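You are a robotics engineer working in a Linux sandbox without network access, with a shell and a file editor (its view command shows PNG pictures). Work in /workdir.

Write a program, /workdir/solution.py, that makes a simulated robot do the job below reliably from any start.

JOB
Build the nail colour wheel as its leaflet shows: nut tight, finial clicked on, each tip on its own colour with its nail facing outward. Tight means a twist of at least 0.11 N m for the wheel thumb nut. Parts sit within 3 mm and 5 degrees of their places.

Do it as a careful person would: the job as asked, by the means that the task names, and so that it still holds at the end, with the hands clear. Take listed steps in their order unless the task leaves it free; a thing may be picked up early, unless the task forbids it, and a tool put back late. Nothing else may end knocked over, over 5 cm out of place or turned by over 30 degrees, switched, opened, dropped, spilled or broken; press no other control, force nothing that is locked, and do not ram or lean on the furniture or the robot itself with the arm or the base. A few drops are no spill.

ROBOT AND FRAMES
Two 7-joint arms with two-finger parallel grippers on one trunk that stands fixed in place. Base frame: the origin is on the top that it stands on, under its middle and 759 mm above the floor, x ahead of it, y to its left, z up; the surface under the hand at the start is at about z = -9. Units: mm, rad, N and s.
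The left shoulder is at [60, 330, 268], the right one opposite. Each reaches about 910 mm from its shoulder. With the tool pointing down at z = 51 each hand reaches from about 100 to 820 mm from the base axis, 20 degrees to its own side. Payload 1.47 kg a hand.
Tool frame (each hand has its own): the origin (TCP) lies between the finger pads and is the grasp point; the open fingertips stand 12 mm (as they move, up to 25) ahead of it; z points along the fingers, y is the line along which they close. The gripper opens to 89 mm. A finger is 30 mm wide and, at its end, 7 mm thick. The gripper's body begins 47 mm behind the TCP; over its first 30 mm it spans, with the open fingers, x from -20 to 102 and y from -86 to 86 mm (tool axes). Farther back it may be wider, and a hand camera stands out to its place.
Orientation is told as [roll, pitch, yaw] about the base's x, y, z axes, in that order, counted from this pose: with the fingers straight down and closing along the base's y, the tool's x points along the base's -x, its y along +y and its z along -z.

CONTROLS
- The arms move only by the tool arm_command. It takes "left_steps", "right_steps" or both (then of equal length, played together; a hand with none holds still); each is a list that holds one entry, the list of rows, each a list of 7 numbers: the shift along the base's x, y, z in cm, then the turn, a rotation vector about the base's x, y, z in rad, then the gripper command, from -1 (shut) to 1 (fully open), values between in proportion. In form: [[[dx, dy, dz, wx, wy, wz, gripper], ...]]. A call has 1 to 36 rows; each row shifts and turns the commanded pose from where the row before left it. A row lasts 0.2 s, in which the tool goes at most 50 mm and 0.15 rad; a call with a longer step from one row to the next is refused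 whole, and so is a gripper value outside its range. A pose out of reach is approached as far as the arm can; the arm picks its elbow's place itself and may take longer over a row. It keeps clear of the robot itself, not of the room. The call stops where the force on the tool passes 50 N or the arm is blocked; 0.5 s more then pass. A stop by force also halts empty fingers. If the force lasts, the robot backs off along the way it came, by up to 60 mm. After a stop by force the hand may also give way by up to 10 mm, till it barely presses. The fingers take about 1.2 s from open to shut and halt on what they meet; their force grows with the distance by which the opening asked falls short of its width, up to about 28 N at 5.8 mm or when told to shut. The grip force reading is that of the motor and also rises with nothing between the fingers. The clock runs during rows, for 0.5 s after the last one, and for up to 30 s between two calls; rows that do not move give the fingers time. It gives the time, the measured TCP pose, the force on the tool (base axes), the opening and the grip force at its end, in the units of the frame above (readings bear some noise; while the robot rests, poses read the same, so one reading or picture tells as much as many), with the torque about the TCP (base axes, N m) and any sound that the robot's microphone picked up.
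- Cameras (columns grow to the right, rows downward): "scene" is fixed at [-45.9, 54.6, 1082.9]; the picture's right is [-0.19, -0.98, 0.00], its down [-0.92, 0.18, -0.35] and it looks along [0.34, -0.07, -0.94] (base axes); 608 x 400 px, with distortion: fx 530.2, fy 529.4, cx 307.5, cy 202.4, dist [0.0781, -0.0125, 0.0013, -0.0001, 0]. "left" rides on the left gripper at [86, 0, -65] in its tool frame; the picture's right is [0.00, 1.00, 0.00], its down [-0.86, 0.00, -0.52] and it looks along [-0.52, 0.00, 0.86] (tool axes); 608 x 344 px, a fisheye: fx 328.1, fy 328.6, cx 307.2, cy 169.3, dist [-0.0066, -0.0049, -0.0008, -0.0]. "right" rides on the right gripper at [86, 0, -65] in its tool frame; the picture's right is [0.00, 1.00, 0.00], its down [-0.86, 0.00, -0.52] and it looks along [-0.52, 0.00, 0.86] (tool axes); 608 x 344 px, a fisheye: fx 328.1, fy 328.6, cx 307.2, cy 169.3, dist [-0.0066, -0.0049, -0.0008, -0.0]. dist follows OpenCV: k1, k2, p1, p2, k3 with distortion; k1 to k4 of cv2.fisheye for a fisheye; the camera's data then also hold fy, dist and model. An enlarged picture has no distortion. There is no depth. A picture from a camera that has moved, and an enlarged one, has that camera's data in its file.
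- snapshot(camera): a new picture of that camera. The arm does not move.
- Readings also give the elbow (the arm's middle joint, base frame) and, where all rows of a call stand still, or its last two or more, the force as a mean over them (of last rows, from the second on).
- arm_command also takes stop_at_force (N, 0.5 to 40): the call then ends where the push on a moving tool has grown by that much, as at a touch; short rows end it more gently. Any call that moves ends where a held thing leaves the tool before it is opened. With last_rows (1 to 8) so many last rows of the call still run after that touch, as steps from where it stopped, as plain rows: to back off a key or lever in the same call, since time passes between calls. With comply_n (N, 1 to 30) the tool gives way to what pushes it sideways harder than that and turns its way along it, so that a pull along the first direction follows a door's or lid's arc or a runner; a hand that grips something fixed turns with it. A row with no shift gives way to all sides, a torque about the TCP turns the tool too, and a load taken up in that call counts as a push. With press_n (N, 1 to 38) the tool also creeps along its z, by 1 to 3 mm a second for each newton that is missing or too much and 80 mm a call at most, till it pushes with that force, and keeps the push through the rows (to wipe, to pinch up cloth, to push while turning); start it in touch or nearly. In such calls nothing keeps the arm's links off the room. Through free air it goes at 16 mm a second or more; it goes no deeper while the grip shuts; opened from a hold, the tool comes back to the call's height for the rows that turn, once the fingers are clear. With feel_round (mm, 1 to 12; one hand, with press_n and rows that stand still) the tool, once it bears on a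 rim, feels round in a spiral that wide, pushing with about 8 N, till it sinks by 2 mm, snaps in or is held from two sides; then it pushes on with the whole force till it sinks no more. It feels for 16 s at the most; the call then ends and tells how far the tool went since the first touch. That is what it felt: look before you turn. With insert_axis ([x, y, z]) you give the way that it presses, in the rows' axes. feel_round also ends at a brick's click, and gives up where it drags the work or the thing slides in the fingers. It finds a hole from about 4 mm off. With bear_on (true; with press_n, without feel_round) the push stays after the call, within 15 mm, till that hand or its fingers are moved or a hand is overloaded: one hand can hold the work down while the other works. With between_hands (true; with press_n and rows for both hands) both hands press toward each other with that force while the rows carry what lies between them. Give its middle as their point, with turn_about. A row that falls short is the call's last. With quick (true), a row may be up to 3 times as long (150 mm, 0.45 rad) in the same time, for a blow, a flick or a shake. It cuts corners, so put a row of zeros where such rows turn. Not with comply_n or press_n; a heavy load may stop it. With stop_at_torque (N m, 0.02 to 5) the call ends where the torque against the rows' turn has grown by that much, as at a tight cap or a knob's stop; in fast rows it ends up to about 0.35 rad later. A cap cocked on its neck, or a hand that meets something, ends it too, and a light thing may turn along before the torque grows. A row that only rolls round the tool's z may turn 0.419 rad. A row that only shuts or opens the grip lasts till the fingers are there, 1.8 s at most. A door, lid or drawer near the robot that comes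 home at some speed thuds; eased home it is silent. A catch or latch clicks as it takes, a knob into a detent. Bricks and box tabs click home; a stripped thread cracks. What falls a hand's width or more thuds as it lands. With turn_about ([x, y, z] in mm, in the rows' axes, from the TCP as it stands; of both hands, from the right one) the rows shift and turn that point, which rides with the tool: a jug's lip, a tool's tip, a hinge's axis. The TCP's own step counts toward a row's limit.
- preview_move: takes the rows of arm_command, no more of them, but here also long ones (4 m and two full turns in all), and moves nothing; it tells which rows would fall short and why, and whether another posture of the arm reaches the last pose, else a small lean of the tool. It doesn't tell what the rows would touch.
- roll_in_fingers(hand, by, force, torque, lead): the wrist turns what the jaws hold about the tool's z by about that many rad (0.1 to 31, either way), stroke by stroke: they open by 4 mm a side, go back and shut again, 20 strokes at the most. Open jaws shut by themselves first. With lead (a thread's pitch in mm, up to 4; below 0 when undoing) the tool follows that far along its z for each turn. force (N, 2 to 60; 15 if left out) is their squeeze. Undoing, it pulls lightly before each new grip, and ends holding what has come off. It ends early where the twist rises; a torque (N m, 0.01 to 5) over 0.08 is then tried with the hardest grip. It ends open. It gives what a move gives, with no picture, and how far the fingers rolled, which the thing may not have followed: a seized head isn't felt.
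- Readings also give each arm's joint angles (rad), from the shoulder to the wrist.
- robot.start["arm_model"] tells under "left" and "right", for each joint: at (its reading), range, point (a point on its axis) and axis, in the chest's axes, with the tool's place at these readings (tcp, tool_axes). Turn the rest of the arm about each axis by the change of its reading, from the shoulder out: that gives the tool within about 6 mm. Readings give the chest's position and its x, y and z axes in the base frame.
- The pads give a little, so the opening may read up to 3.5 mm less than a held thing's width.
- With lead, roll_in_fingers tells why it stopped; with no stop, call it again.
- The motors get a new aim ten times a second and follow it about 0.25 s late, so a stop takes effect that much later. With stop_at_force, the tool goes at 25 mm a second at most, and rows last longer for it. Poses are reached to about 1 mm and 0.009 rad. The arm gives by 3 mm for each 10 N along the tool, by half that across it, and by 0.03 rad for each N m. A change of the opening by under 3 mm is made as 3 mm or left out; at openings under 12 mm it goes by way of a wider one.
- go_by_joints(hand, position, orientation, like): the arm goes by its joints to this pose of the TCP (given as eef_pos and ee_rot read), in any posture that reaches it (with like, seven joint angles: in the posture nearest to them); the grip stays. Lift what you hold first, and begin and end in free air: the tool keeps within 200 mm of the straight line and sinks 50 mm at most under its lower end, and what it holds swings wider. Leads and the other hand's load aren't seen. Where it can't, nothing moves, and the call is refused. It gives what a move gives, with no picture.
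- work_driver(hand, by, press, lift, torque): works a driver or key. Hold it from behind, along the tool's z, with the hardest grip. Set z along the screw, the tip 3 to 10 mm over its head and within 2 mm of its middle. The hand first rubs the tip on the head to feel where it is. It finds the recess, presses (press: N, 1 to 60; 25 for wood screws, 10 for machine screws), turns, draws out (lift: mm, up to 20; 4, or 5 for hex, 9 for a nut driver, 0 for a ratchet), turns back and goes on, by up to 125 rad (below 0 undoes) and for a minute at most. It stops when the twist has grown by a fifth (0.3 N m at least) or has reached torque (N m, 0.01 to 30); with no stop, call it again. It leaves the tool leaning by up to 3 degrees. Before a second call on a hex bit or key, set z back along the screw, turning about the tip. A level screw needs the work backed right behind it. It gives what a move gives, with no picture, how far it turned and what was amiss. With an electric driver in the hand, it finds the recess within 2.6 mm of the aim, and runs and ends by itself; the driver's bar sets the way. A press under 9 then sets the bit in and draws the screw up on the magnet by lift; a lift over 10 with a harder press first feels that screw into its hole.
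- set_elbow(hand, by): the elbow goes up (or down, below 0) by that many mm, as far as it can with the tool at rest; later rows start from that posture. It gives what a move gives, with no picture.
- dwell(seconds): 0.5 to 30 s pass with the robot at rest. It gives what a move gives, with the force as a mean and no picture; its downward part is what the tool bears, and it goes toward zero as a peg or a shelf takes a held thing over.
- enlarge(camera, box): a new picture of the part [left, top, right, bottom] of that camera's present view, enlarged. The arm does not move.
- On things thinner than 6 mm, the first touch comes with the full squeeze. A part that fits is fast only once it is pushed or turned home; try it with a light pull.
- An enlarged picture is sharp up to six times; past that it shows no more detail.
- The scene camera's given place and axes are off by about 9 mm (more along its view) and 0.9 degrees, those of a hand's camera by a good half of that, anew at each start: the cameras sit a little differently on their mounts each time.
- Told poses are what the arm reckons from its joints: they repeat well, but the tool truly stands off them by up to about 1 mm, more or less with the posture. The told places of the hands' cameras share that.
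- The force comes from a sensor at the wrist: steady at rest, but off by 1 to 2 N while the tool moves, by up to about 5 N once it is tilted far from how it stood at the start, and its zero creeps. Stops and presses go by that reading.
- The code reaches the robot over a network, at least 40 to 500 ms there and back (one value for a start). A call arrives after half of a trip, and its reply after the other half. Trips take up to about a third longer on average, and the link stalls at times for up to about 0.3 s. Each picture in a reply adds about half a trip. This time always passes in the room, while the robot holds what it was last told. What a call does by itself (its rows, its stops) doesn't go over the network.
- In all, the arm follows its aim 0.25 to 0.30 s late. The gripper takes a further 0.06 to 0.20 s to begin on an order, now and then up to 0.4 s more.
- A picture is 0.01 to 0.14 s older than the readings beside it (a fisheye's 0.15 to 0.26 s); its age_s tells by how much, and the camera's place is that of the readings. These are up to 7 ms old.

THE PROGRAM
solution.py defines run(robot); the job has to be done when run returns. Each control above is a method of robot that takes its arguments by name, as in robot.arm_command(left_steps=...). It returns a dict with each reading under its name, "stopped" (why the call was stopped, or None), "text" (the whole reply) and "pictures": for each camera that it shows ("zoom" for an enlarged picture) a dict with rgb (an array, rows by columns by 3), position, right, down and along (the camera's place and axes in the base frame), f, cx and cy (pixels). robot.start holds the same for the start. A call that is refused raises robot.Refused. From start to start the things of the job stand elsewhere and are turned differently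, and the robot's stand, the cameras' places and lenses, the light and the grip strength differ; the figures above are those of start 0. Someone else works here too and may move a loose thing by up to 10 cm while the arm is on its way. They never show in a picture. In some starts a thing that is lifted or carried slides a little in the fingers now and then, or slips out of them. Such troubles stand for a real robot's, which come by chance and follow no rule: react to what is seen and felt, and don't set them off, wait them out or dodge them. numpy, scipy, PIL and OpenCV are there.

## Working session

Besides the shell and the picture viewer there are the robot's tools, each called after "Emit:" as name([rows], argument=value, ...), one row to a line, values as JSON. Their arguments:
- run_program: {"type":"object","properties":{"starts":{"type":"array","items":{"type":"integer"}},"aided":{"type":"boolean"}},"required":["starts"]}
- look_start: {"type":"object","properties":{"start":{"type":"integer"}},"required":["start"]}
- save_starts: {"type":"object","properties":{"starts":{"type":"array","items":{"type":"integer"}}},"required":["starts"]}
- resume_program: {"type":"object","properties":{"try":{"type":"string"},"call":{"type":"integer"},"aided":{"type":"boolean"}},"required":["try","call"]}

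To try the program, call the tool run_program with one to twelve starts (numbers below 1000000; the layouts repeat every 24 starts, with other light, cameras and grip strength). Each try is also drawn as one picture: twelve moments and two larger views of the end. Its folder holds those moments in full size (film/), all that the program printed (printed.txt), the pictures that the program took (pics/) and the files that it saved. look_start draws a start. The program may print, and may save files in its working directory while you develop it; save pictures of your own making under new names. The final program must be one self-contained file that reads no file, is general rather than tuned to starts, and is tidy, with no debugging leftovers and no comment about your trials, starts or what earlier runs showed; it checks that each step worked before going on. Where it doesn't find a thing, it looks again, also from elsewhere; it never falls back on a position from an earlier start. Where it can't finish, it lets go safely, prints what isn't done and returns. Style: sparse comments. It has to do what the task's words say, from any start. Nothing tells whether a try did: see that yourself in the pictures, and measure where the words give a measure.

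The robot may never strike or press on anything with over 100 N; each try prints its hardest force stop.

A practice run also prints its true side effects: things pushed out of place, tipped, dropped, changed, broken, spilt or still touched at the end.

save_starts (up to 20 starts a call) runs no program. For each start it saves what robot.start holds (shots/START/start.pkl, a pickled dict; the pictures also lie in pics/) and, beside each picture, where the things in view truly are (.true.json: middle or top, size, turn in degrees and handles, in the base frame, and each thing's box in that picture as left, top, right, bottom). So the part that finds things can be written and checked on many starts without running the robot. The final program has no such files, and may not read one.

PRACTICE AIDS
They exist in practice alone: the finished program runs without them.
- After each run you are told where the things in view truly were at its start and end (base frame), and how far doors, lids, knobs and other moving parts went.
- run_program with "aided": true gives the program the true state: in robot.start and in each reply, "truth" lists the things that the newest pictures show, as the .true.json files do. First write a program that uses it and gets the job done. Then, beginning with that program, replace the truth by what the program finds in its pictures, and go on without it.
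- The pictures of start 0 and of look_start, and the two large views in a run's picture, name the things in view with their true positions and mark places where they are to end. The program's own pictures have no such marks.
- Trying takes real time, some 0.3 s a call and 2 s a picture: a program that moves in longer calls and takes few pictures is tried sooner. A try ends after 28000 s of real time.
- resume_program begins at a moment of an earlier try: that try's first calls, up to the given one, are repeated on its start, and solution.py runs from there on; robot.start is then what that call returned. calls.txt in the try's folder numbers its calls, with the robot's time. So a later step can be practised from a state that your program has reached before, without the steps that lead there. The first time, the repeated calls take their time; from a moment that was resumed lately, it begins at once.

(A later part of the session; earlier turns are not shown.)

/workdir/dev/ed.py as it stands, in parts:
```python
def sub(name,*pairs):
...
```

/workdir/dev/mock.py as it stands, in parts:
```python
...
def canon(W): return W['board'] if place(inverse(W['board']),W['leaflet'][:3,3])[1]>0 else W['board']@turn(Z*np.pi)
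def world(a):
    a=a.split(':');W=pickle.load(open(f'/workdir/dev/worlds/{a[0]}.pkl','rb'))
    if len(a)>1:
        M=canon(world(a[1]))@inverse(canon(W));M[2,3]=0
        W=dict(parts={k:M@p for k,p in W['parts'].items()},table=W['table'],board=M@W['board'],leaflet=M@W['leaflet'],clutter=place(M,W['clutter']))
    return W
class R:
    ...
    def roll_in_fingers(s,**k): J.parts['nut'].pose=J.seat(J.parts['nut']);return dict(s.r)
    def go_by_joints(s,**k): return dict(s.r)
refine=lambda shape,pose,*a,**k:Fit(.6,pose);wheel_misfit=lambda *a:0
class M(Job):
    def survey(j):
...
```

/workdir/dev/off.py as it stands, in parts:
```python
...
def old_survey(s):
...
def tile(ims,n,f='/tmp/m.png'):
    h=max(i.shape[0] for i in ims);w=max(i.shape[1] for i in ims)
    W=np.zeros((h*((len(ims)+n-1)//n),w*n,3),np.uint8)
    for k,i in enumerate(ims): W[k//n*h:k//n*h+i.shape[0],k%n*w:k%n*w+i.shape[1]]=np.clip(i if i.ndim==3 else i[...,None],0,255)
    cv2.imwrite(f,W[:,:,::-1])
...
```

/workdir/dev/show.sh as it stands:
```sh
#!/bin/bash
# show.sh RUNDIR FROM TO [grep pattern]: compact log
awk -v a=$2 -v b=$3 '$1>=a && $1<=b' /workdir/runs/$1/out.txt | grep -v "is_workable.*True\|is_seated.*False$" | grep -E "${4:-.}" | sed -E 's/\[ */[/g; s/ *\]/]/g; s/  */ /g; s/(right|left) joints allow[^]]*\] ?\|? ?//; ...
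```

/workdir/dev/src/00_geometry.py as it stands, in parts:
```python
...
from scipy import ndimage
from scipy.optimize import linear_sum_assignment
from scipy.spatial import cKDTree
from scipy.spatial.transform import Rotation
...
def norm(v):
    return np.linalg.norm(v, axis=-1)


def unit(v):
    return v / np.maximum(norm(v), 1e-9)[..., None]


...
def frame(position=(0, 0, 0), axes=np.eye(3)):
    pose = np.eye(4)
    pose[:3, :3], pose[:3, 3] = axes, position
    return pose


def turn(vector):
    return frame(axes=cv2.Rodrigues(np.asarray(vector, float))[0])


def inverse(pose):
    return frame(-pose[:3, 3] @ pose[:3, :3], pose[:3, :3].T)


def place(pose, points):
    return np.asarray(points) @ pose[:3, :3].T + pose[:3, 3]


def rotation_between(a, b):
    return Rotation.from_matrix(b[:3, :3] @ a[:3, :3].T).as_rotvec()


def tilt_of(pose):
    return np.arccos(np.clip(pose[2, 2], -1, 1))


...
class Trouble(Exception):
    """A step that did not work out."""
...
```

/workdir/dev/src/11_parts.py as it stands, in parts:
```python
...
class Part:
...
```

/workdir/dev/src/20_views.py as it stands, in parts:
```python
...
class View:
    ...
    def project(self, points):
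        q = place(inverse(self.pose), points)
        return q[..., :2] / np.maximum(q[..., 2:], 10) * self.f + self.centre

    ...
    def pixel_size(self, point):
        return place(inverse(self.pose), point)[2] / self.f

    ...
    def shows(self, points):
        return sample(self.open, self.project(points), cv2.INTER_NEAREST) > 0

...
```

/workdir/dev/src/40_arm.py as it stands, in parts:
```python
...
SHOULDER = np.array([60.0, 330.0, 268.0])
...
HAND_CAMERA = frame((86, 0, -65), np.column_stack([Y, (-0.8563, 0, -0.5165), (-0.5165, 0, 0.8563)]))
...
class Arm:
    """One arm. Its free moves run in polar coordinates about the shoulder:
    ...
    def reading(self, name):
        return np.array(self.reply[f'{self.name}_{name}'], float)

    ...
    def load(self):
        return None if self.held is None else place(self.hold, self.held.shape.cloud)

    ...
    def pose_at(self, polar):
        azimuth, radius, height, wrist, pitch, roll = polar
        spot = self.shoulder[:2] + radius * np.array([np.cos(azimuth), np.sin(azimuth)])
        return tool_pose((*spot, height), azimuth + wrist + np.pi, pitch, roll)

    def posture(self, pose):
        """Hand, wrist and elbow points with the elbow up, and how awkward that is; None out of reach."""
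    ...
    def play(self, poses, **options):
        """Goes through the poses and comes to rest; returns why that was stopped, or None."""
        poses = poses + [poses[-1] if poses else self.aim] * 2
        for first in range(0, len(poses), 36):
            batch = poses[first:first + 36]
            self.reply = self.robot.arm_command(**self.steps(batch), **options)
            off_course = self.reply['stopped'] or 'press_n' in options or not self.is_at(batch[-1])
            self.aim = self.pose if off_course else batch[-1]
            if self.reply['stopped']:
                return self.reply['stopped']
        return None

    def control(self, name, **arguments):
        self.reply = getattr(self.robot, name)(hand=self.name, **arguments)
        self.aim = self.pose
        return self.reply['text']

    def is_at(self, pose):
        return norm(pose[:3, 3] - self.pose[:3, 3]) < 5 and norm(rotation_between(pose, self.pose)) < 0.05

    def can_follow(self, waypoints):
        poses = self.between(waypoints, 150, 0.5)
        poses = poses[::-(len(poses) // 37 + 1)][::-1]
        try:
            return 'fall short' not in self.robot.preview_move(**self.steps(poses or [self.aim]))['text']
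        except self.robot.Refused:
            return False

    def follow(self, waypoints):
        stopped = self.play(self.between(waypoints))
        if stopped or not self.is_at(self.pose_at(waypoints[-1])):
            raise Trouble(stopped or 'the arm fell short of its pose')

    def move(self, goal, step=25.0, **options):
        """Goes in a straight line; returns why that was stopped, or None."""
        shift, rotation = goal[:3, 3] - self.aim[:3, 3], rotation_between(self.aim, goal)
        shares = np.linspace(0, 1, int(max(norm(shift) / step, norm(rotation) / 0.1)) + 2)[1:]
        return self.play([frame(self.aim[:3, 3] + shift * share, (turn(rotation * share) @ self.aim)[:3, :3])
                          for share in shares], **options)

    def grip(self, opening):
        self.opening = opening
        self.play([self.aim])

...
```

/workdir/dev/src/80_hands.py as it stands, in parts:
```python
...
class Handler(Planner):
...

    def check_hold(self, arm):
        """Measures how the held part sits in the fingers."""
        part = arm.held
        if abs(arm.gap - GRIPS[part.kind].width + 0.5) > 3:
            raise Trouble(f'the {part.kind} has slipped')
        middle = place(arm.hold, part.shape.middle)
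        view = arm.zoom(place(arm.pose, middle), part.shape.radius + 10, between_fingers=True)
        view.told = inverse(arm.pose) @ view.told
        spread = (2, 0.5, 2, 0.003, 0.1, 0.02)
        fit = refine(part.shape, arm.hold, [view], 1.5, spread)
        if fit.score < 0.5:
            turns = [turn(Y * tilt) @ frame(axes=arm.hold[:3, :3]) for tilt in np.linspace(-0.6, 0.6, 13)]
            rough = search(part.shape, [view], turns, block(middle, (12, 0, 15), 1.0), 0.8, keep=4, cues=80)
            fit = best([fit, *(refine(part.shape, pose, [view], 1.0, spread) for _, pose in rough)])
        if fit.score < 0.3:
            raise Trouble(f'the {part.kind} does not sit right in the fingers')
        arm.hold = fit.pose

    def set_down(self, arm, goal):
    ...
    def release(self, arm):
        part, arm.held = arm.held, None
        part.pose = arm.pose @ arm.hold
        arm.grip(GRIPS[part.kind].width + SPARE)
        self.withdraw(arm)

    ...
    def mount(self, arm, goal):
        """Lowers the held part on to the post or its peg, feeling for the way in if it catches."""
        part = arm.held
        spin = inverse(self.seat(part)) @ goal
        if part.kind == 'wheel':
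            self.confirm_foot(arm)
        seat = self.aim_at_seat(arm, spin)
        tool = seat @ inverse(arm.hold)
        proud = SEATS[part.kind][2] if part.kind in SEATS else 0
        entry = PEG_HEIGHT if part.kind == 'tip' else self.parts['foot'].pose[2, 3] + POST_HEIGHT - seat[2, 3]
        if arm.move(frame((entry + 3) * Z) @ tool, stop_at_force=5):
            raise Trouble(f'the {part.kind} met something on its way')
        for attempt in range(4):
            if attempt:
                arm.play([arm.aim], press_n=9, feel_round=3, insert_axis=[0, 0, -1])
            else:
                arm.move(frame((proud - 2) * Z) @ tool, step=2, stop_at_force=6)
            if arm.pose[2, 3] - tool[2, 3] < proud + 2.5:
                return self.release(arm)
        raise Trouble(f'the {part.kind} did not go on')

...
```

```bash
cd /workdir && for s in 39 33 45; do echo == $s; a=$(grep "add teal" runs/019_start$s/out.txt | head -1 | awk '{print $1}'); W=120 dev/show.sh 019_start$s $a 9999 "check_hold|stop_=6|feel_|is_seated" | sed -E 's/ F \[[^]]*\]//; s/\| it sank.*//; s/check_hold//; s/is_seated [a-z]+\[[^]]*\]//' | cut -d' ' -f4- | tr '\n' ' ' | sed -E 's/ ([lr] 0\.[0-9]+ 0\.)/\n\1/g'; echo; done
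```

```text
== 39

r 0.57 0.57 d [-1.1 -0.1 0.6] [0 0.7 0.1] gap 17.9 err[-0.2 0.5 -0.5] yaw0.9 T0 * stop_=6 [0 0.6 -1.9]  t0 True [-0.5 -0.8 -0.1] [0.2 0 -1.3] 
r 0.55 0.55 d [-0.6 0.3 1.1] [0 0.8 0.3] gap 17.9 err[-0.9 -0.4 -1.1] yaw-0.2 T0 * stop_=6 [-1.3 1 -1.7]  t0 True [1 1.6 -0.1] [0.1 0.2 -0.2] 
r 0.52 0.52 d [-0.8 -0.3 0.9] [0 0.2 1.2] gap 17.6 err[0.3 0.3 -0.3] yaw-0.6 T0 * stop_=6 [-0.9 1.3 -2.4]  t0 True [-0.5 0.9 -0.6] [0 0.2 1.3] 
r 0.48 0.48 d [-1.6 -0.1 0.7] [-0 1.4 -0] gap 17.9 err[1.1 1.6 -1.4] yaw-0.5 T0 * stop_=6 [-0.5 0.8 -2.5]  t0 True [-0.8 -0.3 -0.4] [-0.1 0.2 -0.6] 
r 0.53 0.53 d [-0.9 0 1] [-0.1 0.6 -0.2] gap 17.6 err[0.1 -0.3 -0.5] yaw-0.3 T1 * stop_=6 [0.2 1.2 8.1] TOUCH * press=9 feel_=3 [-0.8 -2 -3.1] went [-0.8, -2.9, -10.7]  t0 True [0.5 -0.8 -0.5] [-0.2 0.1 1.5] 
r 0.47 0.47 d [-1.1 -0.1 0.7] [0 4 1.1] gap 17.9 err[-1.7 -1 -0.7] yaw-0.7 T1 * stop_=6 [0 -0.2 -1.9]  t0 False [-0.4 -0.3 -0.5] [-0.2 -0.1 4.8] t0 False [-0.4 -0.3 -0.5] [-0.2 -0.1 4.8] 
r 0.5 0.5 d [-1.3 -0.1 0.6] [0.1 2.1 0.4] gap 17.6 err[-1.2 -0.5 -0.9] yaw-1.0 T0 * stop_=6 [-0.2 -0.6 -2.5]  t0 True [-0.6 0.9 -0.4] [-0.2 -0 1.7] 
r 0.49 0.49 d [-0.9 -0.1 1.1] [0.1 2 0.1] gap 17.6 err[-1.3 0.9 -0.9] yaw-0.4 T0 * stop_=6 [-0.5 -1.1 -2.3]  t0 True [-0 1.4 -0.2] [-0.1 -0.2 0.7] 
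r 0.52 0.52 d [-0.6 -0.3 2.9] [0 0.5 2.1] gap 17.6 err[-0.5 0.4 -0] yaw2.3 T0 * stop_=6 [-0 -0.8 -1.9] TOUCH t0 True [-0.7 0.8 -0.3] [-0 -0.2 -2.3] 
r 0.57 0.57 d [-0.9 -0.3 1.1] [-0 0.5 0.1] gap 17.9 err[0.2 0.6 -0.1] yaw0.4 T0 * stop_=6 [-0 0.3 -2.2]  t0 True [-1 0.2 -0.1] [0 -0.2 0.5] 
r 0.52 0.52 d [-0.5 -0.1 0.5] [-0.1 -0.2 1.1] gap 17.6 err[-0.7 -0.9 -0.8] yaw-0.1 T1 * stop_=6 [-0.2 -0.4 -2.3] TOUCH t0 True [-0.5 -0.6 0] [0.2 -0.1 -0.1] 
== 33

l 0.51 0.51 d [-0.2 0.2 0.9] [0.1 -0 -0.6] gap 17.6 err[-0.7 -0.5 -1.2] yaw0.4 T0 * stop_=6 [0.3 -0 -2.3]  t0 True [-0.4 0.5 -0.1] [0 0.1 -0.7] 
l 0.58 0.58 d [-0.2 -0 0.6] [-0 0.6 0.2] gap 18.0 err[1.1 0.5 -1] yaw-0.0 T0 * stop_=6 [0.5 0.2 -2.2]  t0 True [-0.3 -1.3 -0.3] [0 0.1 1] 
l 0.54 0.54 d [-0.9 0.2 0.7] [-0 0.4 0.4] gap 17.6 err[1.1 0.3 -0.5] yaw-0.1 T1 * stop_=6 [0.3 0.6 -2.4]  t0 True [0 -1.1 0.1] [-0 0.1 -3.7] 
l 0.49 0.5 d [-1.7 0.3 0.8] [-0 1.7 0.4] gap 17.6 err[-0.4 0.8 -1.6] yaw-0.2 T0 
l 0.54 0.54 d [0.1 0 -0] [-0 -0.5 0.4] gap 17.6 err[-0.9 0.7 -1.6] yaw0.2 T2 * stop_=6 [0 -0.2 -2.4]  t0 True [-0.9 0.6 -0.5] [-0 0.1 0.3] 
l 0.6 0.6 d [-1 0.2 1.3] [0 1.6 0.2] gap 18.0 err[-0.9 1.4 -1.7] yaw-0.2 T0 * stop_=6 [-0.8 -0.1 -2.6]  t0 True [0 0.8 -0.1] [-0 0 2.1] 
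l 0.48 0.48 d [-0 0 1] [0 -0.2 1.8] gap 17.6 err[0.2 -0.6 -0.1] yaw0.9 T0 stop_=6 [0.2 -0.2 -1.9]  True [-0.1 0.8 -0.2] [-0.1 0 -0.1]
l 0.49 0.49 d [-0.4 -0.1 0.7] [-0.1 0.5 0.4] gap 17.6 err[-1 -0.9 -0.3] yaw-0.4 T0 stop_=6 [0.7 0.5 -2.2]  True [0.2 0.3 -0.2] [-0.1 -0 2]
l 0.51 0.51 d [-1 -0.1 0.3] [-0.1 -0.1 1.2] gap 17.6 err[-0.3 0.4 -0.5] yaw-0.2 T0 stop_=6 [0.1 0.1 -2.2] TOUCH True [-0.2 -1 0] [-0.1 -0 -0.1]
l 0.53 0.53 d [-0.8 -0 0.3] [0 0.5 0.1] gap 18.0 err[-1.3 0.2 -0.9] yaw0.7 T0 stop_=6 [-0.3 -0.3 -1.9]  True [-0.2 -0.2 -0] [-0 -0.1 -0.4]
l 0.47 0.47 d [-0.7 0 0.2] [0 0.2 -0.4] gap 18.0 err[0.7 1.1 -1.5] yaw0.4 T0 stop_=6 [-0.3 0 -1.9]  True [-1.1 -0.7 -0.6] [0 -0.1 -1] 
== 45

r 0.58 0.58 d [-0.4 0.3 -0.5] [0 0.6 -0.2] gap 17.6 err[0.4 -0.4 -0.6] yaw0.6 T0 * stop_=6 [0.1 -0 -1.7]  t0 True [-0.7 -0.2 -0] [-0.1 -0.4 -0.5] 
r 0.58 0.58 d [-1.6 -0.2 0] [-0 0.7 -0] gap 18.0 err[0.3 1.7 -1.5] yaw-0.3 T0 * stop_=6 [-0 0.8 7.3] TOUCH * press=9 feel_=3 [-1.8 0.3 -2.5] went [-1.7, -0.8, -0.2]  t0 True [-0.4 1.1 -0] [0.3 -0.3 0.9] 
r 0.57 0.57 d [-0.2 0.2 0.9] [0 0.4 0.3] gap 18.0 err[-0.3 0.7 -2.1] yaw-0.8 T0 * stop_=6 [-1 0.4 -3.2]  t0 True [0.7 -0.4 -0.8] [0.4 -0 1.8] 
r 0.49 0.49 d [-1.1 0.2 2.1] [0 0.3 0.6] gap 17.6 err[-1.4 0.9 -1.9] yaw-0.6 T0 * stop_=6 [-1.5 0.3 -3.7] TOUCH t0 True [0.9 -0 -1.2] [0.3 0.3 1.8] 
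r 0.46 0.46 d [-1.5 0.4 1.3] [0.1 0.2 0.2] gap 17.6 err[2.1 1.6 -1.3] yaw0.3 T0 * stop_=6 [0.5 -0.1 7.1] TOUCH * press=9 feel_=3 [0.1 -0.5 -3.4] went [-0.4, 0.1, -9.2]  t0 True [-1.5 -0.4 -1.4] [-0 0.4 0.3] 
r 0.54 0.54 d [-1.6 0.2 1.3] [0.1 -0 0.6] gap 17.6 err[-0.6 1.8 -2] yaw-1.2 T1 * stop_=6 [0.3 0.2 5.5] TOUCH * press=9 feel_=3 [0.4 -0.7 -4.4] went [-0.1, -1.1, -0.5] t0 True [0.9 -0.3 -0.2] [-0.3 0.3 0.6] 
r 0.58 0.58 d [-1 0.1 0.3] [-0 0.3 0.1] gap 18.0 err[0.2 1.9 -1.5] yaw-0.4 T0 * stop_=6 [0.4 0.2 -1.7]  t0 True [1 0.1 -0.3] [-0.4 0.2 -0.2] 
r 0.53 0.53 d [-1.2 0.1 0.5] [0 -0 0.3] gap 18.0 err[0.5 1.6 -1.5] yaw0.1 T1 * stop_=6 [0.1 0 -2.3]  t0 True [-0.2 -0.1 -1] [-0.4 -0.1 0.1] 
r 0.58 0.58 d [-1 0.4 -0.5] [-0.1 1.9 0] gap 17.6 err[-0.7 -0.8 -1.3] yaw-0.4 T0 * stop_=6 [0.6 -0.4 -2.3]  t0 True [-0.9 1.3 0.1] [-0.4 -0.2 0.4] 
r 0.57 0.57 d [-0.9 0.1 0.9] [0.1 0.1 -0.7] gap 18.0 err[-0 1.4 -0.9] yaw0.4 T1 * stop_=6 [0.6 -1.1 -1.9] TOUCH t0 True [-0.8 2.2 0.3] [-0.2 -0.4 -1.1] 
```

```bash
cd /workdir && ls runs/019_start39 | grep -v state_ ; ls runs/019_start39/film; ls runs/019_start39/pics | tail -4; cat runs/019_start39/printed.txt; du -sh runs; df -h . | tail -1
```

```text
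calls.txt
film
film.png
fits.pkl
out.txt
pics
printed.txt
solution.py
00_0s.png
01_40s.png
02_80s.png
03_144s.png
04_204s.png
05_287s.png
06_458s.png
07_687s.png
08_963s.png
09_1127s.png
10_1320s.png
11_1499s.png
989_zoom.json
989_zoom.png
992_zoom.json
992_zoom.png
Trying again: the collar did not go on
The colour wheel is built.
1.3G	runs
/dev/vda        252G  2.8G   79G   4% /
```

```bash
cd /workdir && grep -n '!!' runs/019_start45/out.txt | cut -c1-250; a=$(grep '!!' runs/019_start45/out.txt | head -1 | awk '{print $1}'); W=260 dev/show.sh 019_start45 $((a-42)) $((a+25)) | cut -c1-200; python3 - <<'E'
import pickle
L, M = pickle.load(open('runs/020_start39/elbow.pkl','rb'))
print([l[-1] for l in L if l[0]=='up'][:3])
E
grep -h "commanded" runs/019_start45/out.txt | sed -E 's/.*\] (stopped|the|joints)/\1/' | sed -E 's/[-0-9.]+/N/g' | sort | uniq -c | sort -rn | head -5 | cut -c1-400
```

```text
214: 708   1287    !! Trouble the fingers met something on their way to the tip in ['pick'] ([-0.35, 546.77, 31.56, 0.96, 0.0, -0.0], array([ 1.8, -1.1, -1.9,  1.8, -1.2,  1.2, -0.3]))
222: 726   1316    !! Trouble the fingers met something on their way to the tip in ['pick'] ([-0.35, 546.67, 31.37, 0.91, 0.0, -0.0], array([ 1.8, -1.1, -1.9,  1.8, -1.2,  1.2, -0.2]))
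230: 741   1340    !! Trouble the arm fell short of its pose in ['pick', 'travel', 'follow'] ([-0.35, 543.95, 86.7, 0.97, -0.0, 0.01], array([ 1.7, -1. , -1.8,  1.8, -1.1,  1.3, -0.3]))
 673 1216 pick r black[497 -411 24.3]t0 0.59 [-0.2 -0.2 -0] polar [-0.18, 444.43, 32.3, -0.1, 0.0, -0.0] bite 10.0 gap 17.6 q [1.8 -0.7 -2 2.3 -0.9 0.8 0.7]
 677 1221 check_hold r 0.54 0.54 d [-1.6 0.2 1.3] [0.1 -0 0.6] gap 17.6 err[-0.6 1.8 -2] yaw-1.2 T1
 678 1221 fit_stack 1 True 0.71 [-2.5 0.2 -0] [0 -0 -1] tilt 0.43
 678 1221 aim_at_seat r
 679 1221 * stop_=5 [0.6 0.4 13.9] F [-1 1.6 0.4] 
 680 1224 * stop_=6 [0.3 0.2 5.5] F [-0.7 1.5 0.3] TOUCH
 681 1227 * press=9 feel_=3 [0.4 -0.7 -4.4] F [-0.4 0.5 8] went [-0.1, -1.1, -0.5]
 683 1249 mount r q [1.6 -0.3 -1.3 2.4 -0.4 0.8 1.4]
 692 1259 examine r [450 -219 72] tip -> black[450.5 -218.9 76]t0 0.65 err[0.5 1.1 -0] yaw0.0 T0
 692 1259 is_seated black[450.5 -218.9 76]t0 True [0.9 -0.3 -0.2] [-0.3 0.3 0.6]
 692 1259 add brown
 692 1259 shift_part brown[573.5 -518.3 23.8]t0
 701 1272 examine r [573 -518 24] tip -> brown[573.3 -518.3 23.5]t0 0.63 err[1.3 0.7 -1.5] yaw0.7 T0
 708 1287 !! Trouble the fingers met something on their way to the tip in ['pick'] ([-0.35, 546.77, 31.56, 0.96, 0.0, -0.0], array([1.8, -1.1, -1.9, 1.8, -1.2, 1.2, -0.3]))
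 708 1287 pick r brown[573.3 -518.3 23.5]t0 0.53 [0.1 0.1 -0] polar [-0.35, 546.77, 31.56, 0.96, 0.0, -0.0] bite 10.0 gap 27.7 q [1.8 -1.1 -1.9 1.8 -1.2 1.2 -0.3]
 708 1287 recover 
 710 1290 add brown
 710 1290 shift_part brown[573.3 -518.3 23.5]t0
 719 1301 examine r [573 -518 24] tip -> brown[573.3 -518.2 23.3]t0 0.61 err[1.3 0.8 -1.7] yaw0.7 T0
 726 1316 !! Trouble the fingers met something on their way to the tip in ['pick'] ([-0.35, 546.67, 31.37, 0.91, 0.0, -0.0], array([1.8, -1.1, -1.9, 1.8, -1.2, 1.2, -0.2]))
 726 1316 pick r brown[573.3 -518.2 23.3]t0 0.53 [-0 -0.2 -0] polar [-0.35, 546.67, 31.37, 0.91, 0.0, -0.0] bite 10.0 gap 28.1 q [1.8 -1.1 -1.9 1.8 -1.2 1.2 -0.2]
 726 1316 recover 
 728 1320 add brown
 728 1320 shift_part brown[573.3 -518.2 23.3]t0
['t of reach, approached as far as the arm can: row 1\nchest position: [0.1, -0.1, 267.9]\nchest axes: [[1.0, 0.0, 0.0], [0.0, 1.0, 0.0], [0.0, 0.0, 1.0]]', 't of reach, approached as far as the arm can: row 1\nchest position: [0.1, -0.1, 267.9]\nchest axes: [[1.0, 0.0, 0.0], [0.0, 1.0, 0.0], [0.0, 0.0, 1.0]]', 't of reach, approached as far as the arm can: row 1\nchest position: [0.1, -0.1, 267.9]\nchest axes: [[1.0, 0.0, 0.0], [0.0, 1.0, 0.0], [0.0, 0.0, 1.0]]']
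      1  N   N    * arm_ stop_=N [N N N] F [N  N  N] right joints allow a turn about the tool's z of: [N, N] | stopped in row N (right hand): the force on the tool changed by as much as was asked; the commanded pose now lies on the row's line, as far along as the tool got
      1  N   N    * arm_ stop_=N [N  N N] F [N  N  N] right joints allow a turn about the tool's z of: [N, N] | stopped in row N (right hand): the force on the tool changed by as much as was asked; the commanded pose now lies on the row's line, as far along as the tool got
      1  N   N    * arm_ stop_=N [ N N N] F [N  N  N] right joints allow a turn about the tool's z of: [N, N] | stopped in row N (right hand): the force on the tool changed by as much as was asked; the commanded pose now lies on the row's line, as far along as the tool got
      1  N   N    * arm_ stop_=N [ N N  N] F [N  N   N] right joints allow a turn about the tool's z of: [N, N] | stopped in row N (right hand): the force on the tool changed by as much as was asked; the commanded pose now lies on the row's line, as far along as the tool got
      1  N   N    * arm_ press=N feel_=N [ N N N] F [N  N  N ] right joints allow a turn about the tool's z of: [N, N] | the right tool went since the first touch: [N, N, N] | stopped in row N (right hand): it sank and bears again, or is held from two sides; the commanded pose is now the measured one
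```

```bash
cd /workdir && cat dev/off.py dev/ed.py dev/par.sh | head -80; cat > /tmp/e.py <<'E'
exec(open('/workdir/dev/off.py').read())
START=pickle.load(open('/workdir/shots/0/start.pkl','rb'))
class R: start=START
a=Arm(R,'right')
L, M = pickle.load(open('runs/020_start39/elbow.pkl','rb'))
o=[]
for k,t,p,j,e,pose,txt in L[:49]:
    P=a.posture(pose); o.append(f"{k[0]}{norm(P.links[-1]-e):.0f}")
print(*o)
E
python3 /tmp/e.py
```

```text
"""offline helpers: exec the sources, load views of a run"""
import glob,json,os,pickle,sys,time
for _f in sorted(glob.glob('/workdir/dev/src/*.py')): exec(compile(open(_f).read(),_f,'exec'))
if 'SHOULDER' not in globals(): SHOULDER=np.array([60,330,268.])
cv2.setNumThreads(1)
np.set_printoptions(precision=2,suppress=True,linewidth=170)
def pic(f):
    d=json.load(open(f.replace('.png','.json'))); d['rgb']=cv2.imread(f)[:,:,::-1].copy(); return d
def rundir(s,pat='01[56]'): return glob.glob(f'/workdir/runs/{pat}_start{s}')[-1]
def truth(r):
    t=json.load(open(r+'/truth.json')); return max(t,key=lambda L:sum('wheel' in x['name'] or 'shade' in x['name'] for x in L))
def old_survey(s):
    r=rundir(s);C=[Camera(),Camera()]
    V=[View(pic(f),C[i//14]) for i,f in enumerate(sorted(glob.glob(r+'/pics/*zoom.png')))]
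    c=f'/tmp/cal{s}.pkl'
    if os.path.exists(c):
        P,E=pickle.load(open(c,'rb'))
        for k,e in zip(C,E): k.error,k.gain=e
    else:
        P=calibrate_on_scene(V,C);pickle.dump((P,[(k.error,k.gain) for k in C]),open(c,'wb'))
    return V,C,P,truth(r)
def tile(ims,n,f='/tmp/m.png'):
    h=max(i.shape[0] for i in ims);w=max(i.shape[1] for i in ims)
    W=np.zeros((h*((len(ims)+n-1)//n),w*n,3),np.uint8)
    for k,i in enumerate(ims): W[k//n*h:k//n*h+i.shape[0],k%n*w:k%n*w+i.shape[1]]=np.clip(i if i.ndim==3 else i[...,None],0,255)
    cv2.imwrite(f,W[:,:,::-1])
def load_log(s,pat='01[789]'):
    r=rundir(s,pat);C=[Camera(),Camera()];L=[]
    for k,t,W in pickle.load(open(r+'/log.pkl','rb')):
        V=[]
        for rgb,op,told,f,c,h in W:
            v=View.__new__(View);v.rgb=cv2.imdecode(rgb,1);v.open=cv2.imdecode(op,0);v.told=told;v.f=f;v.centre=c;v.camera=C[h];v.slopes=None;V.append(v)
        L.append((k,t,V))
    c=f'/tmp/cal2_{s}.pkl'
    if os.path.exists(c):
        P,E=pickle.load(open(c,'rb'))
        for k,e in zip(C,E): k.error,k.gain=e
    else:
        P=calibrate_on_scene(L[0][2],C);pickle.dump((P,[(k.error,k.gain) for k in C]),open(c,'wb'))
    return L,C,P,truth(r)
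def draw(v,shape,pose,size=400,r=None,c=None):
    m=place(pose,shape.middle) if c is None else c;c=v.project(m);h=(r or shape.radius*1.15)/v.pixel_size(m);k=size/2/h
    im=cv2.warpAffine(v.rgb,np.array([[k,0,size/2-c[0]*k],[0,k,size/2-c[1]*k]]),(size,size))
    for p in (v.project(shape.outline(pose,v.eye)[0])-c)*k+size/2: cv2.circle(im,tuple(np.round(p*16).astype(int).tolist()),12,(255,0,0) if 0 else (0,255,255),-1,16,4)
    return im
def true_poses(k,t):
    """candidate poses from a truth entry"""
    S=SHAPES[k];y=np.radians(t['yaw']);tl=np.radians(t['tilt']);c=frame(t['centre']);m=frame(-S.middle)
    if t['tilt']<4: return [c@turn(Z*(y+{'tip':-np.pi/2,'wheel':-np.pi/10}.get(k,0)))@m]
    return [c@turn(Z*h)@turn(Y*tl)@turn(Z*s)@m for h in around(12) for s in around(4 if k=='tip' else 1)]
def scene(C):
    class R: start=pickle.load(open('/workdir/shots/0/start.pkl','rb'))
    sc=Scene(R)
    for a,c in zip(sc.arms,C):a.camera=c
    return sc
def sub(name,*pairs):
    import glob
    p=glob.glob(f'/workdir/dev/src/{name}*.py')[0] if name[0].isdigit() else name;s=open(p).read()
    for pr in pairs:
        if len(pr)==2: assert s.count(pr[0])==1,(s.count(pr[0]),pr[0]);s=s.replace(*pr)
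        else:
            a=s.index(pr[0]);b=s.index(pr[1],a+1) if pr[1] else len(s);s=s[:a]+pr[2]+s[b:]
    open(p,'w').write(s)
#!/bin/bash
# par.sh script starts... : runs on two cores
export OMP_NUM_THREADS=1; s=$1; shift; a=("$@"); n=$(( (${#a[@]}+1)/2 ))
python3 $s ${a[@]:0:n} > /tmp/o1 2>&1 & python3 $s ${a[@]:n} > /tmp/o2 2>&1; wait; cat /tmp/o1 /tmp/o2 | sed 's/np.float[0-9]*//g'
s20 m55 m101 m96 m115 m178 m135 m104 m28 m55 m174 m38 m59 m161 m101 m98 m210 m201 u68 m109 u46 m45 u45 m71 u45 m52 u15 m27 u27 m11 u11 m6 u6 m17 u18 m23 u23 m76 u42 m59 u32 m20 u20 m11 u11 m38 u38 m22 u22
```

```bash
cd /workdir && cat > /tmp/p.py <<'E'
from ed import sub
sub('00',("from scipy.optimize import linear_sum_assignment\n",""),
("def tilt_of(pose):",'''def blend(a, b, share):
    return frame(a[:3, 3] + (b - a)[:3, 3] * share, (turn(rotation_between(a, b) * share) @ a)[:3, :3])


def is_near(a, b, distance, angle):
    return norm((a - b)[:3, 3]) < distance and norm(rotation_between(a, b)) < angle


def tilt_of(pose):'''))
sub('40',("            off_course =","            if self.reply['stopped']:",'''            self.track(batch[-1], self.reply['stopped'])
'''),
("    def control(self","    def can_follow",'''    def track(self, aim, stopped):
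        """Rows add to a commanded pose that is not told, so it is reckoned from the measured one."""
        on_course = not stopped and is_near(aim, self.pose, 1.8, 0.02)
        self.aim = blend(aim, self.pose, 0.25 if on_course else 1)

    def control(self, name, **arguments):
        self.reply = getattr(self.robot, name)(hand=self.name, **arguments)
        self.track(self.aim, self.reply['stopped'])
        return self.reply['text']

'''),
('''        if stopped or not self.is_at(self.pose_at(waypoints[-1])):
            raise Trouble(stopped or 'the arm fell short of its pose')
''','''        if stopped or not is_near(self.pose, self.pose_at(waypoints[-1]), 8, 0.06):
            raise Trouble(stopped or 'the arm fell short of its pose')
        posture = self.posture(self.aim)
        if posture and norm(posture.links[-1] - self.reading('elbow')) > 80:
            self.control('set_elbow', by=250)
'''),
("        return self.play([frame(self.aim[:3, 3] + shift","    def grip(",'''        return self.play([blend(self.aim, goal, share) for share in shares], **options)

'''))
sub('80',('''        arm.hold = fit.pose
''','''        slide, sight = place(fit.pose, part.shape.middle) - middle, unit(middle - HAND_CAMERA[:3, 3])
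        if norm(slide - 0.6 * (slide @ sight) * sight) > 1.4 or norm(rotation_between(arm.hold, fit.pose)) > 0.075:
            arm.hold = fit.pose
'''),
("        for attempt in range(4):\n            if attempt:","        raise Trouble(f'the {part.kind} did not go on')",'''        tried = [tool[:2, 3]]
        for attempt in range(10):
            if attempt % 2:
                arm.play([arm.aim], press_n=9, feel_round=3, insert_axis=[0, 0, -1])
                tried.append(arm.pose[:2, 3])
            else:
                tool[:2, 3] = np.mean(tried, axis=0)
                arm.move(frame((*tool[:2, 3], arm.pose[2, 3] + 1), tool[:3, :3]))
                arm.move(frame((proud - 3) * Z) @ tool, step=2, stop_at_force=6)
            if arm.pose[2, 3] - tool[2, 3] < proud + 2.5:
                return self.release(arm)
'''))
E
PYTHONPATH=dev python3 /tmp/p.py
(dev/par.sh dev/mock.py $(seq 24 47)) > /tmp/mock_all.txt 2>&1; cut -c1-330 /tmp/mock_all.txt
```

```text
Traceback (most recent call last):
  File "/workdir/dev/mock.py", line 53, in <module>
    try: J.build();J.stand_clear()
         ~~~~~~~^^
  File "/workdir/dev/src/90_job.py", line 139, in build
    if not self.persist(self.stand_foot):
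           ~~~~~~~~~~~~^^^^^^^^^^^^^^^^^
  File "/workdir/dev/src/90_job.py", line 15, in persist
    if step(*arguments):
       ~~~~^^^^^^^^^^^^
  File "/workdir/dev/src/90_job.py", line 48, in stand_foot
    self.locate(self.handiest(foot.middle), foot)
    ~~~~~~~~~~~^^^^^^^^^^^^^^^^^^^^^^^^^^^^^^^^^^
  File "/workdir/dev/src/60_eyes.py", line 231, in locate
    if self.examine(arm, part.middle, part.kind) is not part:
       ~~~~~~~~~~~~^^^^^^^^^^^^^^^^^^^^^^^^^^^^^
  File "/workdir/dev/mock.py", line 36, in examine
    p=min(j.parts.values(),key=lambda p:norm(p.middle-point));n=len(j.look(arm,point,40,3))
                                                                    ~~~~~~^^^^^^^^^^^^^^^^
  File "/workdir/dev/src/60_eyes.py", line 101, in look
    self.travel(arm, pose, space)
    ~~~~~~~~~~~^^^^^^^^^^^^^^^^^^
  File "/workdir/dev/src/60_eyes.py", line 52, in travel
    arm.follow(way)
    ~~~~~~~~~~^^^^^
  File "/workdir/dev/src/40_arm.py", line 161, in follow
    self.control('set_elbow', by=250)
    ~~~~~~~~~~~~^^^^^^^^^^^^^^^^^^^^^
  File "/workdir/dev/src/40_arm.py", line 143, in control
    self.reply = getattr(self.robot, name)(hand=self.name, **arguments)
                 ~~~~~~~^^^^^^^^^^^^^^^^^^
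AttributeError: 'R' object has no attribute 'set_elbow'
Traceback (most recent call last):
  File "/workdir/dev/mock.py", line 53, in <module>
    try: J.build();J.stand_clear()
         ~~~~~~~^^
  File "/workdir/dev/src/90_job.py", line 139, in build
    if not self.persist(self.stand_foot):
           ~~~~~~~~~~~~^^^^^^^^^^^^^^^^^
  File "/workdir/dev/src/90_job.py", line 15, in persist
    if step(*arguments):
       ~~~~^^^^^^^^^^^^
  File "/workdir/dev/src/90_job.py", line 48, in stand_foot
    self.locate(self.handiest(foot.middle), foot)
    ~~~~~~~~~~~^^^^^^^^^^^^^^^^^^^^^^^^^^^^^^^^^^
  File "/workdir/dev/src/60_eyes.py", line 231, in locate
    if self.examine(arm, part.middle, part.kind) is not part:
       ~~~~~~~~~~~~^^^^^^^^^^^^^^^^^^^^^^^^^^^^^
  File "/workdir/dev/mock.py", line 36, in examine
    p=min(j.parts.values(),key=lambda p:norm(p.middle-point));n=len(j.look(arm,point,40,3))
                                                                    ~~~~~~^^^^^^^^^^^^^^^^
  File "/workdir/dev/src/60_eyes.py", line 101, in look
    self.travel(arm, pose, space)
    ~~~~~~~~~~~^^^^^^^^^^^^^^^^^^
  File "/workdir/dev/src/60_eyes.py", line 52, in travel
    arm.follow(way)
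    ~~~~~~~~~~^^^^^
  File "/workdir/dev/src/40_arm.py", line 161, in follow
    self.control('set_elbow', by=250)
    ~~~~~~~~~~~~^^^^^^^^^^^^^^^^^^^^^
  File "/workdir/dev/src/40_arm.py", line 143, in control
    self.reply = getattr(self.robot, name)(hand=self.name, **arguments)
                 ~~~~~~~^^^^^^^^^^^^^^^^^^
AttributeError: 'R' object has no attribute 'set_elbow'
```

```bash
cd /workdir && cat > /tmp/p.py <<'E'
from ed import sub
sub('80',('''                arm.play([arm.aim], press_n=9, feel_round=3, insert_axis=[0, 0, -1])
                tried.append(arm.pose[:2, 3])
''','''                height = arm.pose[2, 3]
                arm.play([arm.aim], press_n=9, feel_round=3, insert_axis=[0, 0, -1])
                tried = [arm.pose[:2, 3]] + (tried if arm.pose[2, 3] > height - 3 else [])
'''),("tried = [tool[:2, 3]]","tried = [tool[:2, 3].copy()]"))
sub('dev/mock.py',("    def go_by_joints(s,**k): return dict(s.r)\n","    def go_by_joints(s,**k): return dict(s.r)\n    set_elbow=go_by_joints\n"))
E
PYTHONPATH=dev python3 /tmp/p.py; (timeout 570 dev/par.sh dev/mock.py $(seq 24 47)) > /tmp/mock_all.txt 2>&1; cat /tmp/o1 /tmp/o2 | cut -c1-330
```

```text
24 1 5s/34 mc0 [the collar cannot be reached]
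25 15 30s/813 mc4 whe0(r328 l10 b11.9 c30) nut53(r484 l19 b6.3 c9)>0/l38 fin79(r290 l34 b6.9 c15)>0/l45 tip92(r604 l26 b2.7 c20)>0/l67 tip90(r704 l7 b3.3 c5)>90/l0 tip90(r412 l60 b6.6 c22)>0/l30 tip0(r697 l10 b10.0 c30) tip0(r717 l10 b10.0 c30) tip0(r716 l10 b10.0 c30)
26 15 31s/819 mc5 tip0(r383 l0 b10.0 c15)>0/l0 tip0(r411 l0 b10.0 c30)>0/l0 foo0(r280 l0 b14.0 c30)>0/l0 col0(r301 l10 b11.9 c16) whe0(r241 l20 b10.1 c18) nut11*(r635 l8 b6.5 c13) fin79(r346 l27 b6.2 c30)>0/l53 tip0(r700 l10 b10.0 c30) tip92(r506 l54 b5.0 c25)>0/l37
27 15 26s/862 mc3 col0(r289 l0 b12.0 c17)>0/l0 fin79(r398 l26 b7.6 c16)>0/l53 foo0(r280 l0 b14.0 c30)>0/l0 nut0(r173 l20 b9.6 c6) tip0(r264 l20 b9.8 c15) tip0(r240 l10 b10.0 c9) tip0(r378 l30 b10.2 c7)>0/l30 tip90(r471 l38 b3.4 c4)>0/l53 tip0*(r540 l20 b9.8 c3) [no clear way for the arm] tip0(r228 l10 b10.0 c30)
28 15 30s/813 mc4 tip0(r287 l8 b10.0 c17)>0/l8 fin79(r441 l12 b7.4 c7)>79/l12 whe0(r265 l10 b11.9 c30) fin79(r490 l20 b5.9 c11)>0/l60 tip91(r338 l61 b6.4 c12)>0/l30 tip90(r668 l17 b2.6 c5)>11/l64/drop1
29 0 52s/328 mc0 [the wheel cannot be reached] [the way for the foot is not free]
30 3 10s/208 mc10 tip0(r553 l0 b3.6 c15)>0/l0 tip0(r501 l0 b3.6 c14)>0/l0 whe0(r729 l10 b11.9 c30) [the nut cannot be reached]
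31 4 18s/294 mc4 tip0(r355 l0 b10.0 c30)>0/l0 nut0(r302 l0 b6.8 c30)>0/l0 foo7(r274 l9 b13.8 c30)>0/l15 col0(r228 l20 b11.7 c30) whe0(r237 l20 b10.1 c17) [the finial cannot be reached]
32 15 34s/878 mc4 col0(r273 l10 b11.9 c17) tip0(r314 l0 b10.0 c14)>0/l0 whe0(r211 l20 b10.1 c30) nut0(r250 l10 b11.4 c12) fin77(r412 l18 b7.5 c10)>0/l60 tip90(r514 l30 b7.9 c28)>0/l60 tip91(r288 l53 b10.1 c23)>0/l38 tip90(r359 l53 b10.1 c30)>0/l38 tip0(r711 l10 b10.0 c30) tip91(r186 l57 b6.5 c14)>0/l38
33 15 32s/1021 mc5 col90(r421 l60 b5.8 c14)>0/l30 fin79(r463 l11 b6.4 c16)>0/l67 tip0(r242 l10 b10.0 c13) tip0(r252 l10 b10.0 c27) tip90(r163 l23 b4.0 c30)>90/l23 tip90(r337 l30 b3.9 c8)>0/l60 tip90*(r640 l0 b4.4 c6)>90/l0 tip90(r326 l53 b5.5 c15)>0/l38 tip90(r325 l52 b4.1 c9)>90/l52 tip90(r350 l30 b3.9 c16)>0/l60 tip0*(r481 l10
34 12 47s/898 mc4 col0(r375 l0 b12.0 c30)>0/l0 foo0(r248 l15 b13.8 c30)>0/l15 nut0(r293 l10 b11.4 c30) fin77(r375 l26 b6.7 c9)>79/l11 fin79(r502 l18 b4.1 c5)>0/l68 tip0(r195 l15 b9.9 c19)>0/l15 [the yellow is not to be seen] tip0(r251 l10 b10.0 c30) tip0(r159 l22 b9.8 c20)>0/l22 tip0(r117 l38 b10.1 c12)>0/l37 tip0*(r641 l10 b10.
35 15 23s/820 mc3 foo0(r194 l15 b13.8 c30)>0/l15 col0(r283 l10 b11.9 c30) nut0(r210 l20 b10.6 c12) fin79*(r676 l19 b7.5 c15)>0/l60 tip0(r212 l30 b11.4 c16)>0/l30 tip0(r193 l20 b9.8 c14) tip0(r232 l10 b10.0 c14) tip0(r375 l20 b9.8 c5) tip91(r496 l31 b5.4 c22)>0/l60 tip0(r251 l10 b10.0 c30) tip0(r254 l10 b10.0 c10)
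36 15 33s/864 mc3 col0(r289 l10 b11.9 c30) tip0(r339 l8 b10.0 c15)>0/l8 nut0(r426 l0 b11.5 c30)>0/l0 fin78(r650 l48 b7.6 c28)>0/l30 tip0(r238 l10 b10.0 c30) tip0(r163 l22 b9.8 c16)>0/l22 tip92(r442 l32 b6.3 c17)>0/l60 tip0(r243 l10 b10.0 c12) tip0*(r586 l20 b9.8 c30)
37 15 27s/894 mc4 tip0(r319 l0 b10.0 c30)>0/l0 foo0(r237 l15 b13.8 c30)>0/l15 whe0(r230 l20 b10.1 c22) fin79*(r576 l18 b2.8 c7)>0/l67 tip91(r279 l23 b3.2 c8)>0/l68 tip90(r414 l60 b5.3 c14)>0/l30 tip91(r620 l16 b3.9 c30)>11/l64/drop1
38 4 20s/267 mc4 col0(r288 l10 b11.9 c30) tip0(r364 l0 b10.0 c21)>0/l0 nut0(r320 l8 b9.5 c13)>0/l8 whe0(r266 l10 b11.9 c18) [the finial cannot be reached]
39 15 22s/735 mc3 nut0(r296 l8 b11.5 c21)>0/l8 foo0(r304 l0 b14.0 c30)>0/l0 whe0(r227 l20 b10.1 c30) fin79(r542 l39 b5.5 c23)>0/l45 tip0(r744 l20 b9.8 c30) tip0(r708 l10 b10.0 c30)
40 0 112s/314 mc0 [the finial cannot be reached] [the way for the foot is not free]
41 4 14s/234 mc4 foo7(r196 l25 b12.5 c30)>0/l30 whe0(r217 l20 b10.1 c30) [the finial cannot be reached]
42 15 16s/750 mc3 foo0(r277 l0 b14.0 c30)>0/l0 col0(r204 l20 b11.7 c18) nut0(r233 l10 b11.4 c15) fin79(r360 l24 b7.0 c6)>0/l68 tip0(r199 l20 b9.8 c13) tip0(r232 l10 b10.0 c13) tip0(r189 l20 b9.8 c13) tip91(r481 l31 b7.9 c22)>0/l60 tip0(r183 l20 b9.8 c30)
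43 15 28s/891 mc4 foo0(r306 l0 b14.0 c30)>0/l0 col0(r226 l20 b11.7 c18) nut0(r273 l10 b7.5 c18) fin79(r397 l4 b6.8 c7)>79/l4 fin79(r385 l34 b6.4 c15)>0/l45 tip0(r329 l10 b10.0 c14) tip0(r274 l10 b10.0 c30) tip0(r446 l10 b6.5 c23) tip0(r234 l10 b10.0 c17) tip91(r192 l21 b3.6 c30)>90/l22 tip90(r350 l60 b6.6 c14)>0/l30 tip0(r199 l4
44 3 12s/193 mc10 col0(r275 l10 b11.9 c25) tip0(r441 l0 b2.4 c14)>0/l0 [the finial cannot be reached] [the nut cannot be reached]
45 15 19s/677 mc4 whe0(r230 l20 b10.1 c28) nut0(r228 l10 b11.4 c10) fin79(r493 l11 b7.4 c14)>0/l68
46 15 24s/824 mc3 col90(r515 l0 b7.0 c30)>90/l0 col90(r428 l31 b7.0 c11)>0/l60 whe0(r262 l10 b11.9 c30) nut0(r676 l10 b8.1 c21) fin79(r667 l14 b4.5 c10)>0/l68 tip0(r705 l10 b10.0 c15) tip0*(r214 l20 b9.8 c14) tip0*(r230 l10 b10.0 c30) tip0*(r255 l10 b10.0 c30)
47 15 26s/768 mc4 col0(r235 l20 b11.7 c26) whe0(r193 l20 b10.1 c30) fin180*(r489 l60 b5.6 c6)>79/l41/drop2 fin79(r285 l27 b7.1 c30)>0/l53 tip0(r759 l15 b9.9 c17)>0/l15 tip0(r702 l10 b10.0 c22) tip0(r725 l10 b10.0 c30)
```

```bash
cd /workdir && cat > dev/crop.py <<'E'
"""crop.py START:PART ... -> /tmp/m.png (two nearest survey views each) and board-frame numbers"""
exec(open('/workdir/dev/mock.py').read().split("class R:")[0])
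ims=[]
for a in sys.argv[1:]:
    s,n=a.split(':');W=world(s);V,C,P,T=old_survey(int(s));p=Part(n,W['parts'][n]);B=inverse(canon(W));Lf=inverse(W['leaflet'])
    print(a,'board mid',place(B,p.middle).round(),'axis',(B@p.pose)[:3,2],'| leaflet mid',place(Lf,p.middle).round(),'axis',(Lf@p.pose)[:3,2],'| shoulders',[place(B,SHOULDER*(1,k,1))[:2].round() for k in (1,-1)])
    for v in sorted((v for v in V if v.shows(p.middle)),key=lambda v:norm(v.eye-p.middle))[:2]:
        c=v.project(p.middle);k=125/(55/v.pixel_size(p.middle))
        ims.append(cv2.warpAffine(v.rgb,np.array([[k,0,125-c[0]*k],[0,k,125-c[1]*k]]),(250,250)))
tile(ims,6)
E
python3 dev/crop.py 31:finial 38:finial 40:finial 41:finial 44:finial 44:nut 30:nut 24:collar 29:wheel
```

```text
31:finial board mid [-46. 127.  -1.] axis [-0.94 -0.26  0.22] | leaflet mid [ -9. -19.   3.] axis [-0.94 -0.26  0.22] | shoulders [array([-603.,  289.]), array([-218., -248.])]
38:finial board mid [-161.  122.    2.] axis [ 0.89 -0.4   0.22] | leaflet mid [-160.  -27.    6.] axis [ 0.89 -0.4   0.22] | shoulders [array([-645.,  232.]), array([-249., -295.])]
40:finial board mid [ 52. 137.   7.] axis [-0.97 -0.17  0.19] | leaflet mid [124. -11.  10.] axis [-0.97 -0.17  0.19] | shoulders [array([-633.,  258.]), array([-184., -226.])]
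41:finial board mid [-157.  129.    8.] axis [ 0.91 -0.18 -0.37] | leaflet mid [-142.  -12.   13.] axis [ 0.91 -0.19 -0.37] | shoulders [array([-682.,  251.]), array([-249., -247.])]
44:finial board mid [57. 79. 13.] axis [-0.86 -0.48  0.19] | leaflet mid [ 90. -45.  18.] axis [-0.83 -0.53  0.19] | shoulders [array([-667.,  241.]), array([-268., -284.])]
44:nut board mid [ 83. -72.   8.] axis [ 0. -0.  1.] | leaflet mid [ 125. -195.   13.] axis [ 0. -0.  1.] | shoulders [array([-667.,  241.]), array([-268., -284.])]
30:nut board mid [-112. -114.   -7.] axis [-0.09 -1.   -0.  ] | leaflet mid [-165. -234.   -3.] axis [-0.11 -0.99 -0.  ] | shoulders [array([ 451., -268.]), array([792., 297.])]
24:collar board mid [ -48. -129.   -8.] axis [ 0.13 -0.99 -0.  ] | leaflet mid [   6. -274.   -3.] axis [ 0.21 -0.98 -0.  ] | shoulders [array([-655.,  263.]), array([-253., -260.])]
29:wheel board mid [-311.  -32.   12.] axis [ 0. -0.  1.] | leaflet mid [-322. -186.   17.] axis [0. 0. 1.] | shoulders [array([  75., -207.]), array([ 735., -224.])]
```

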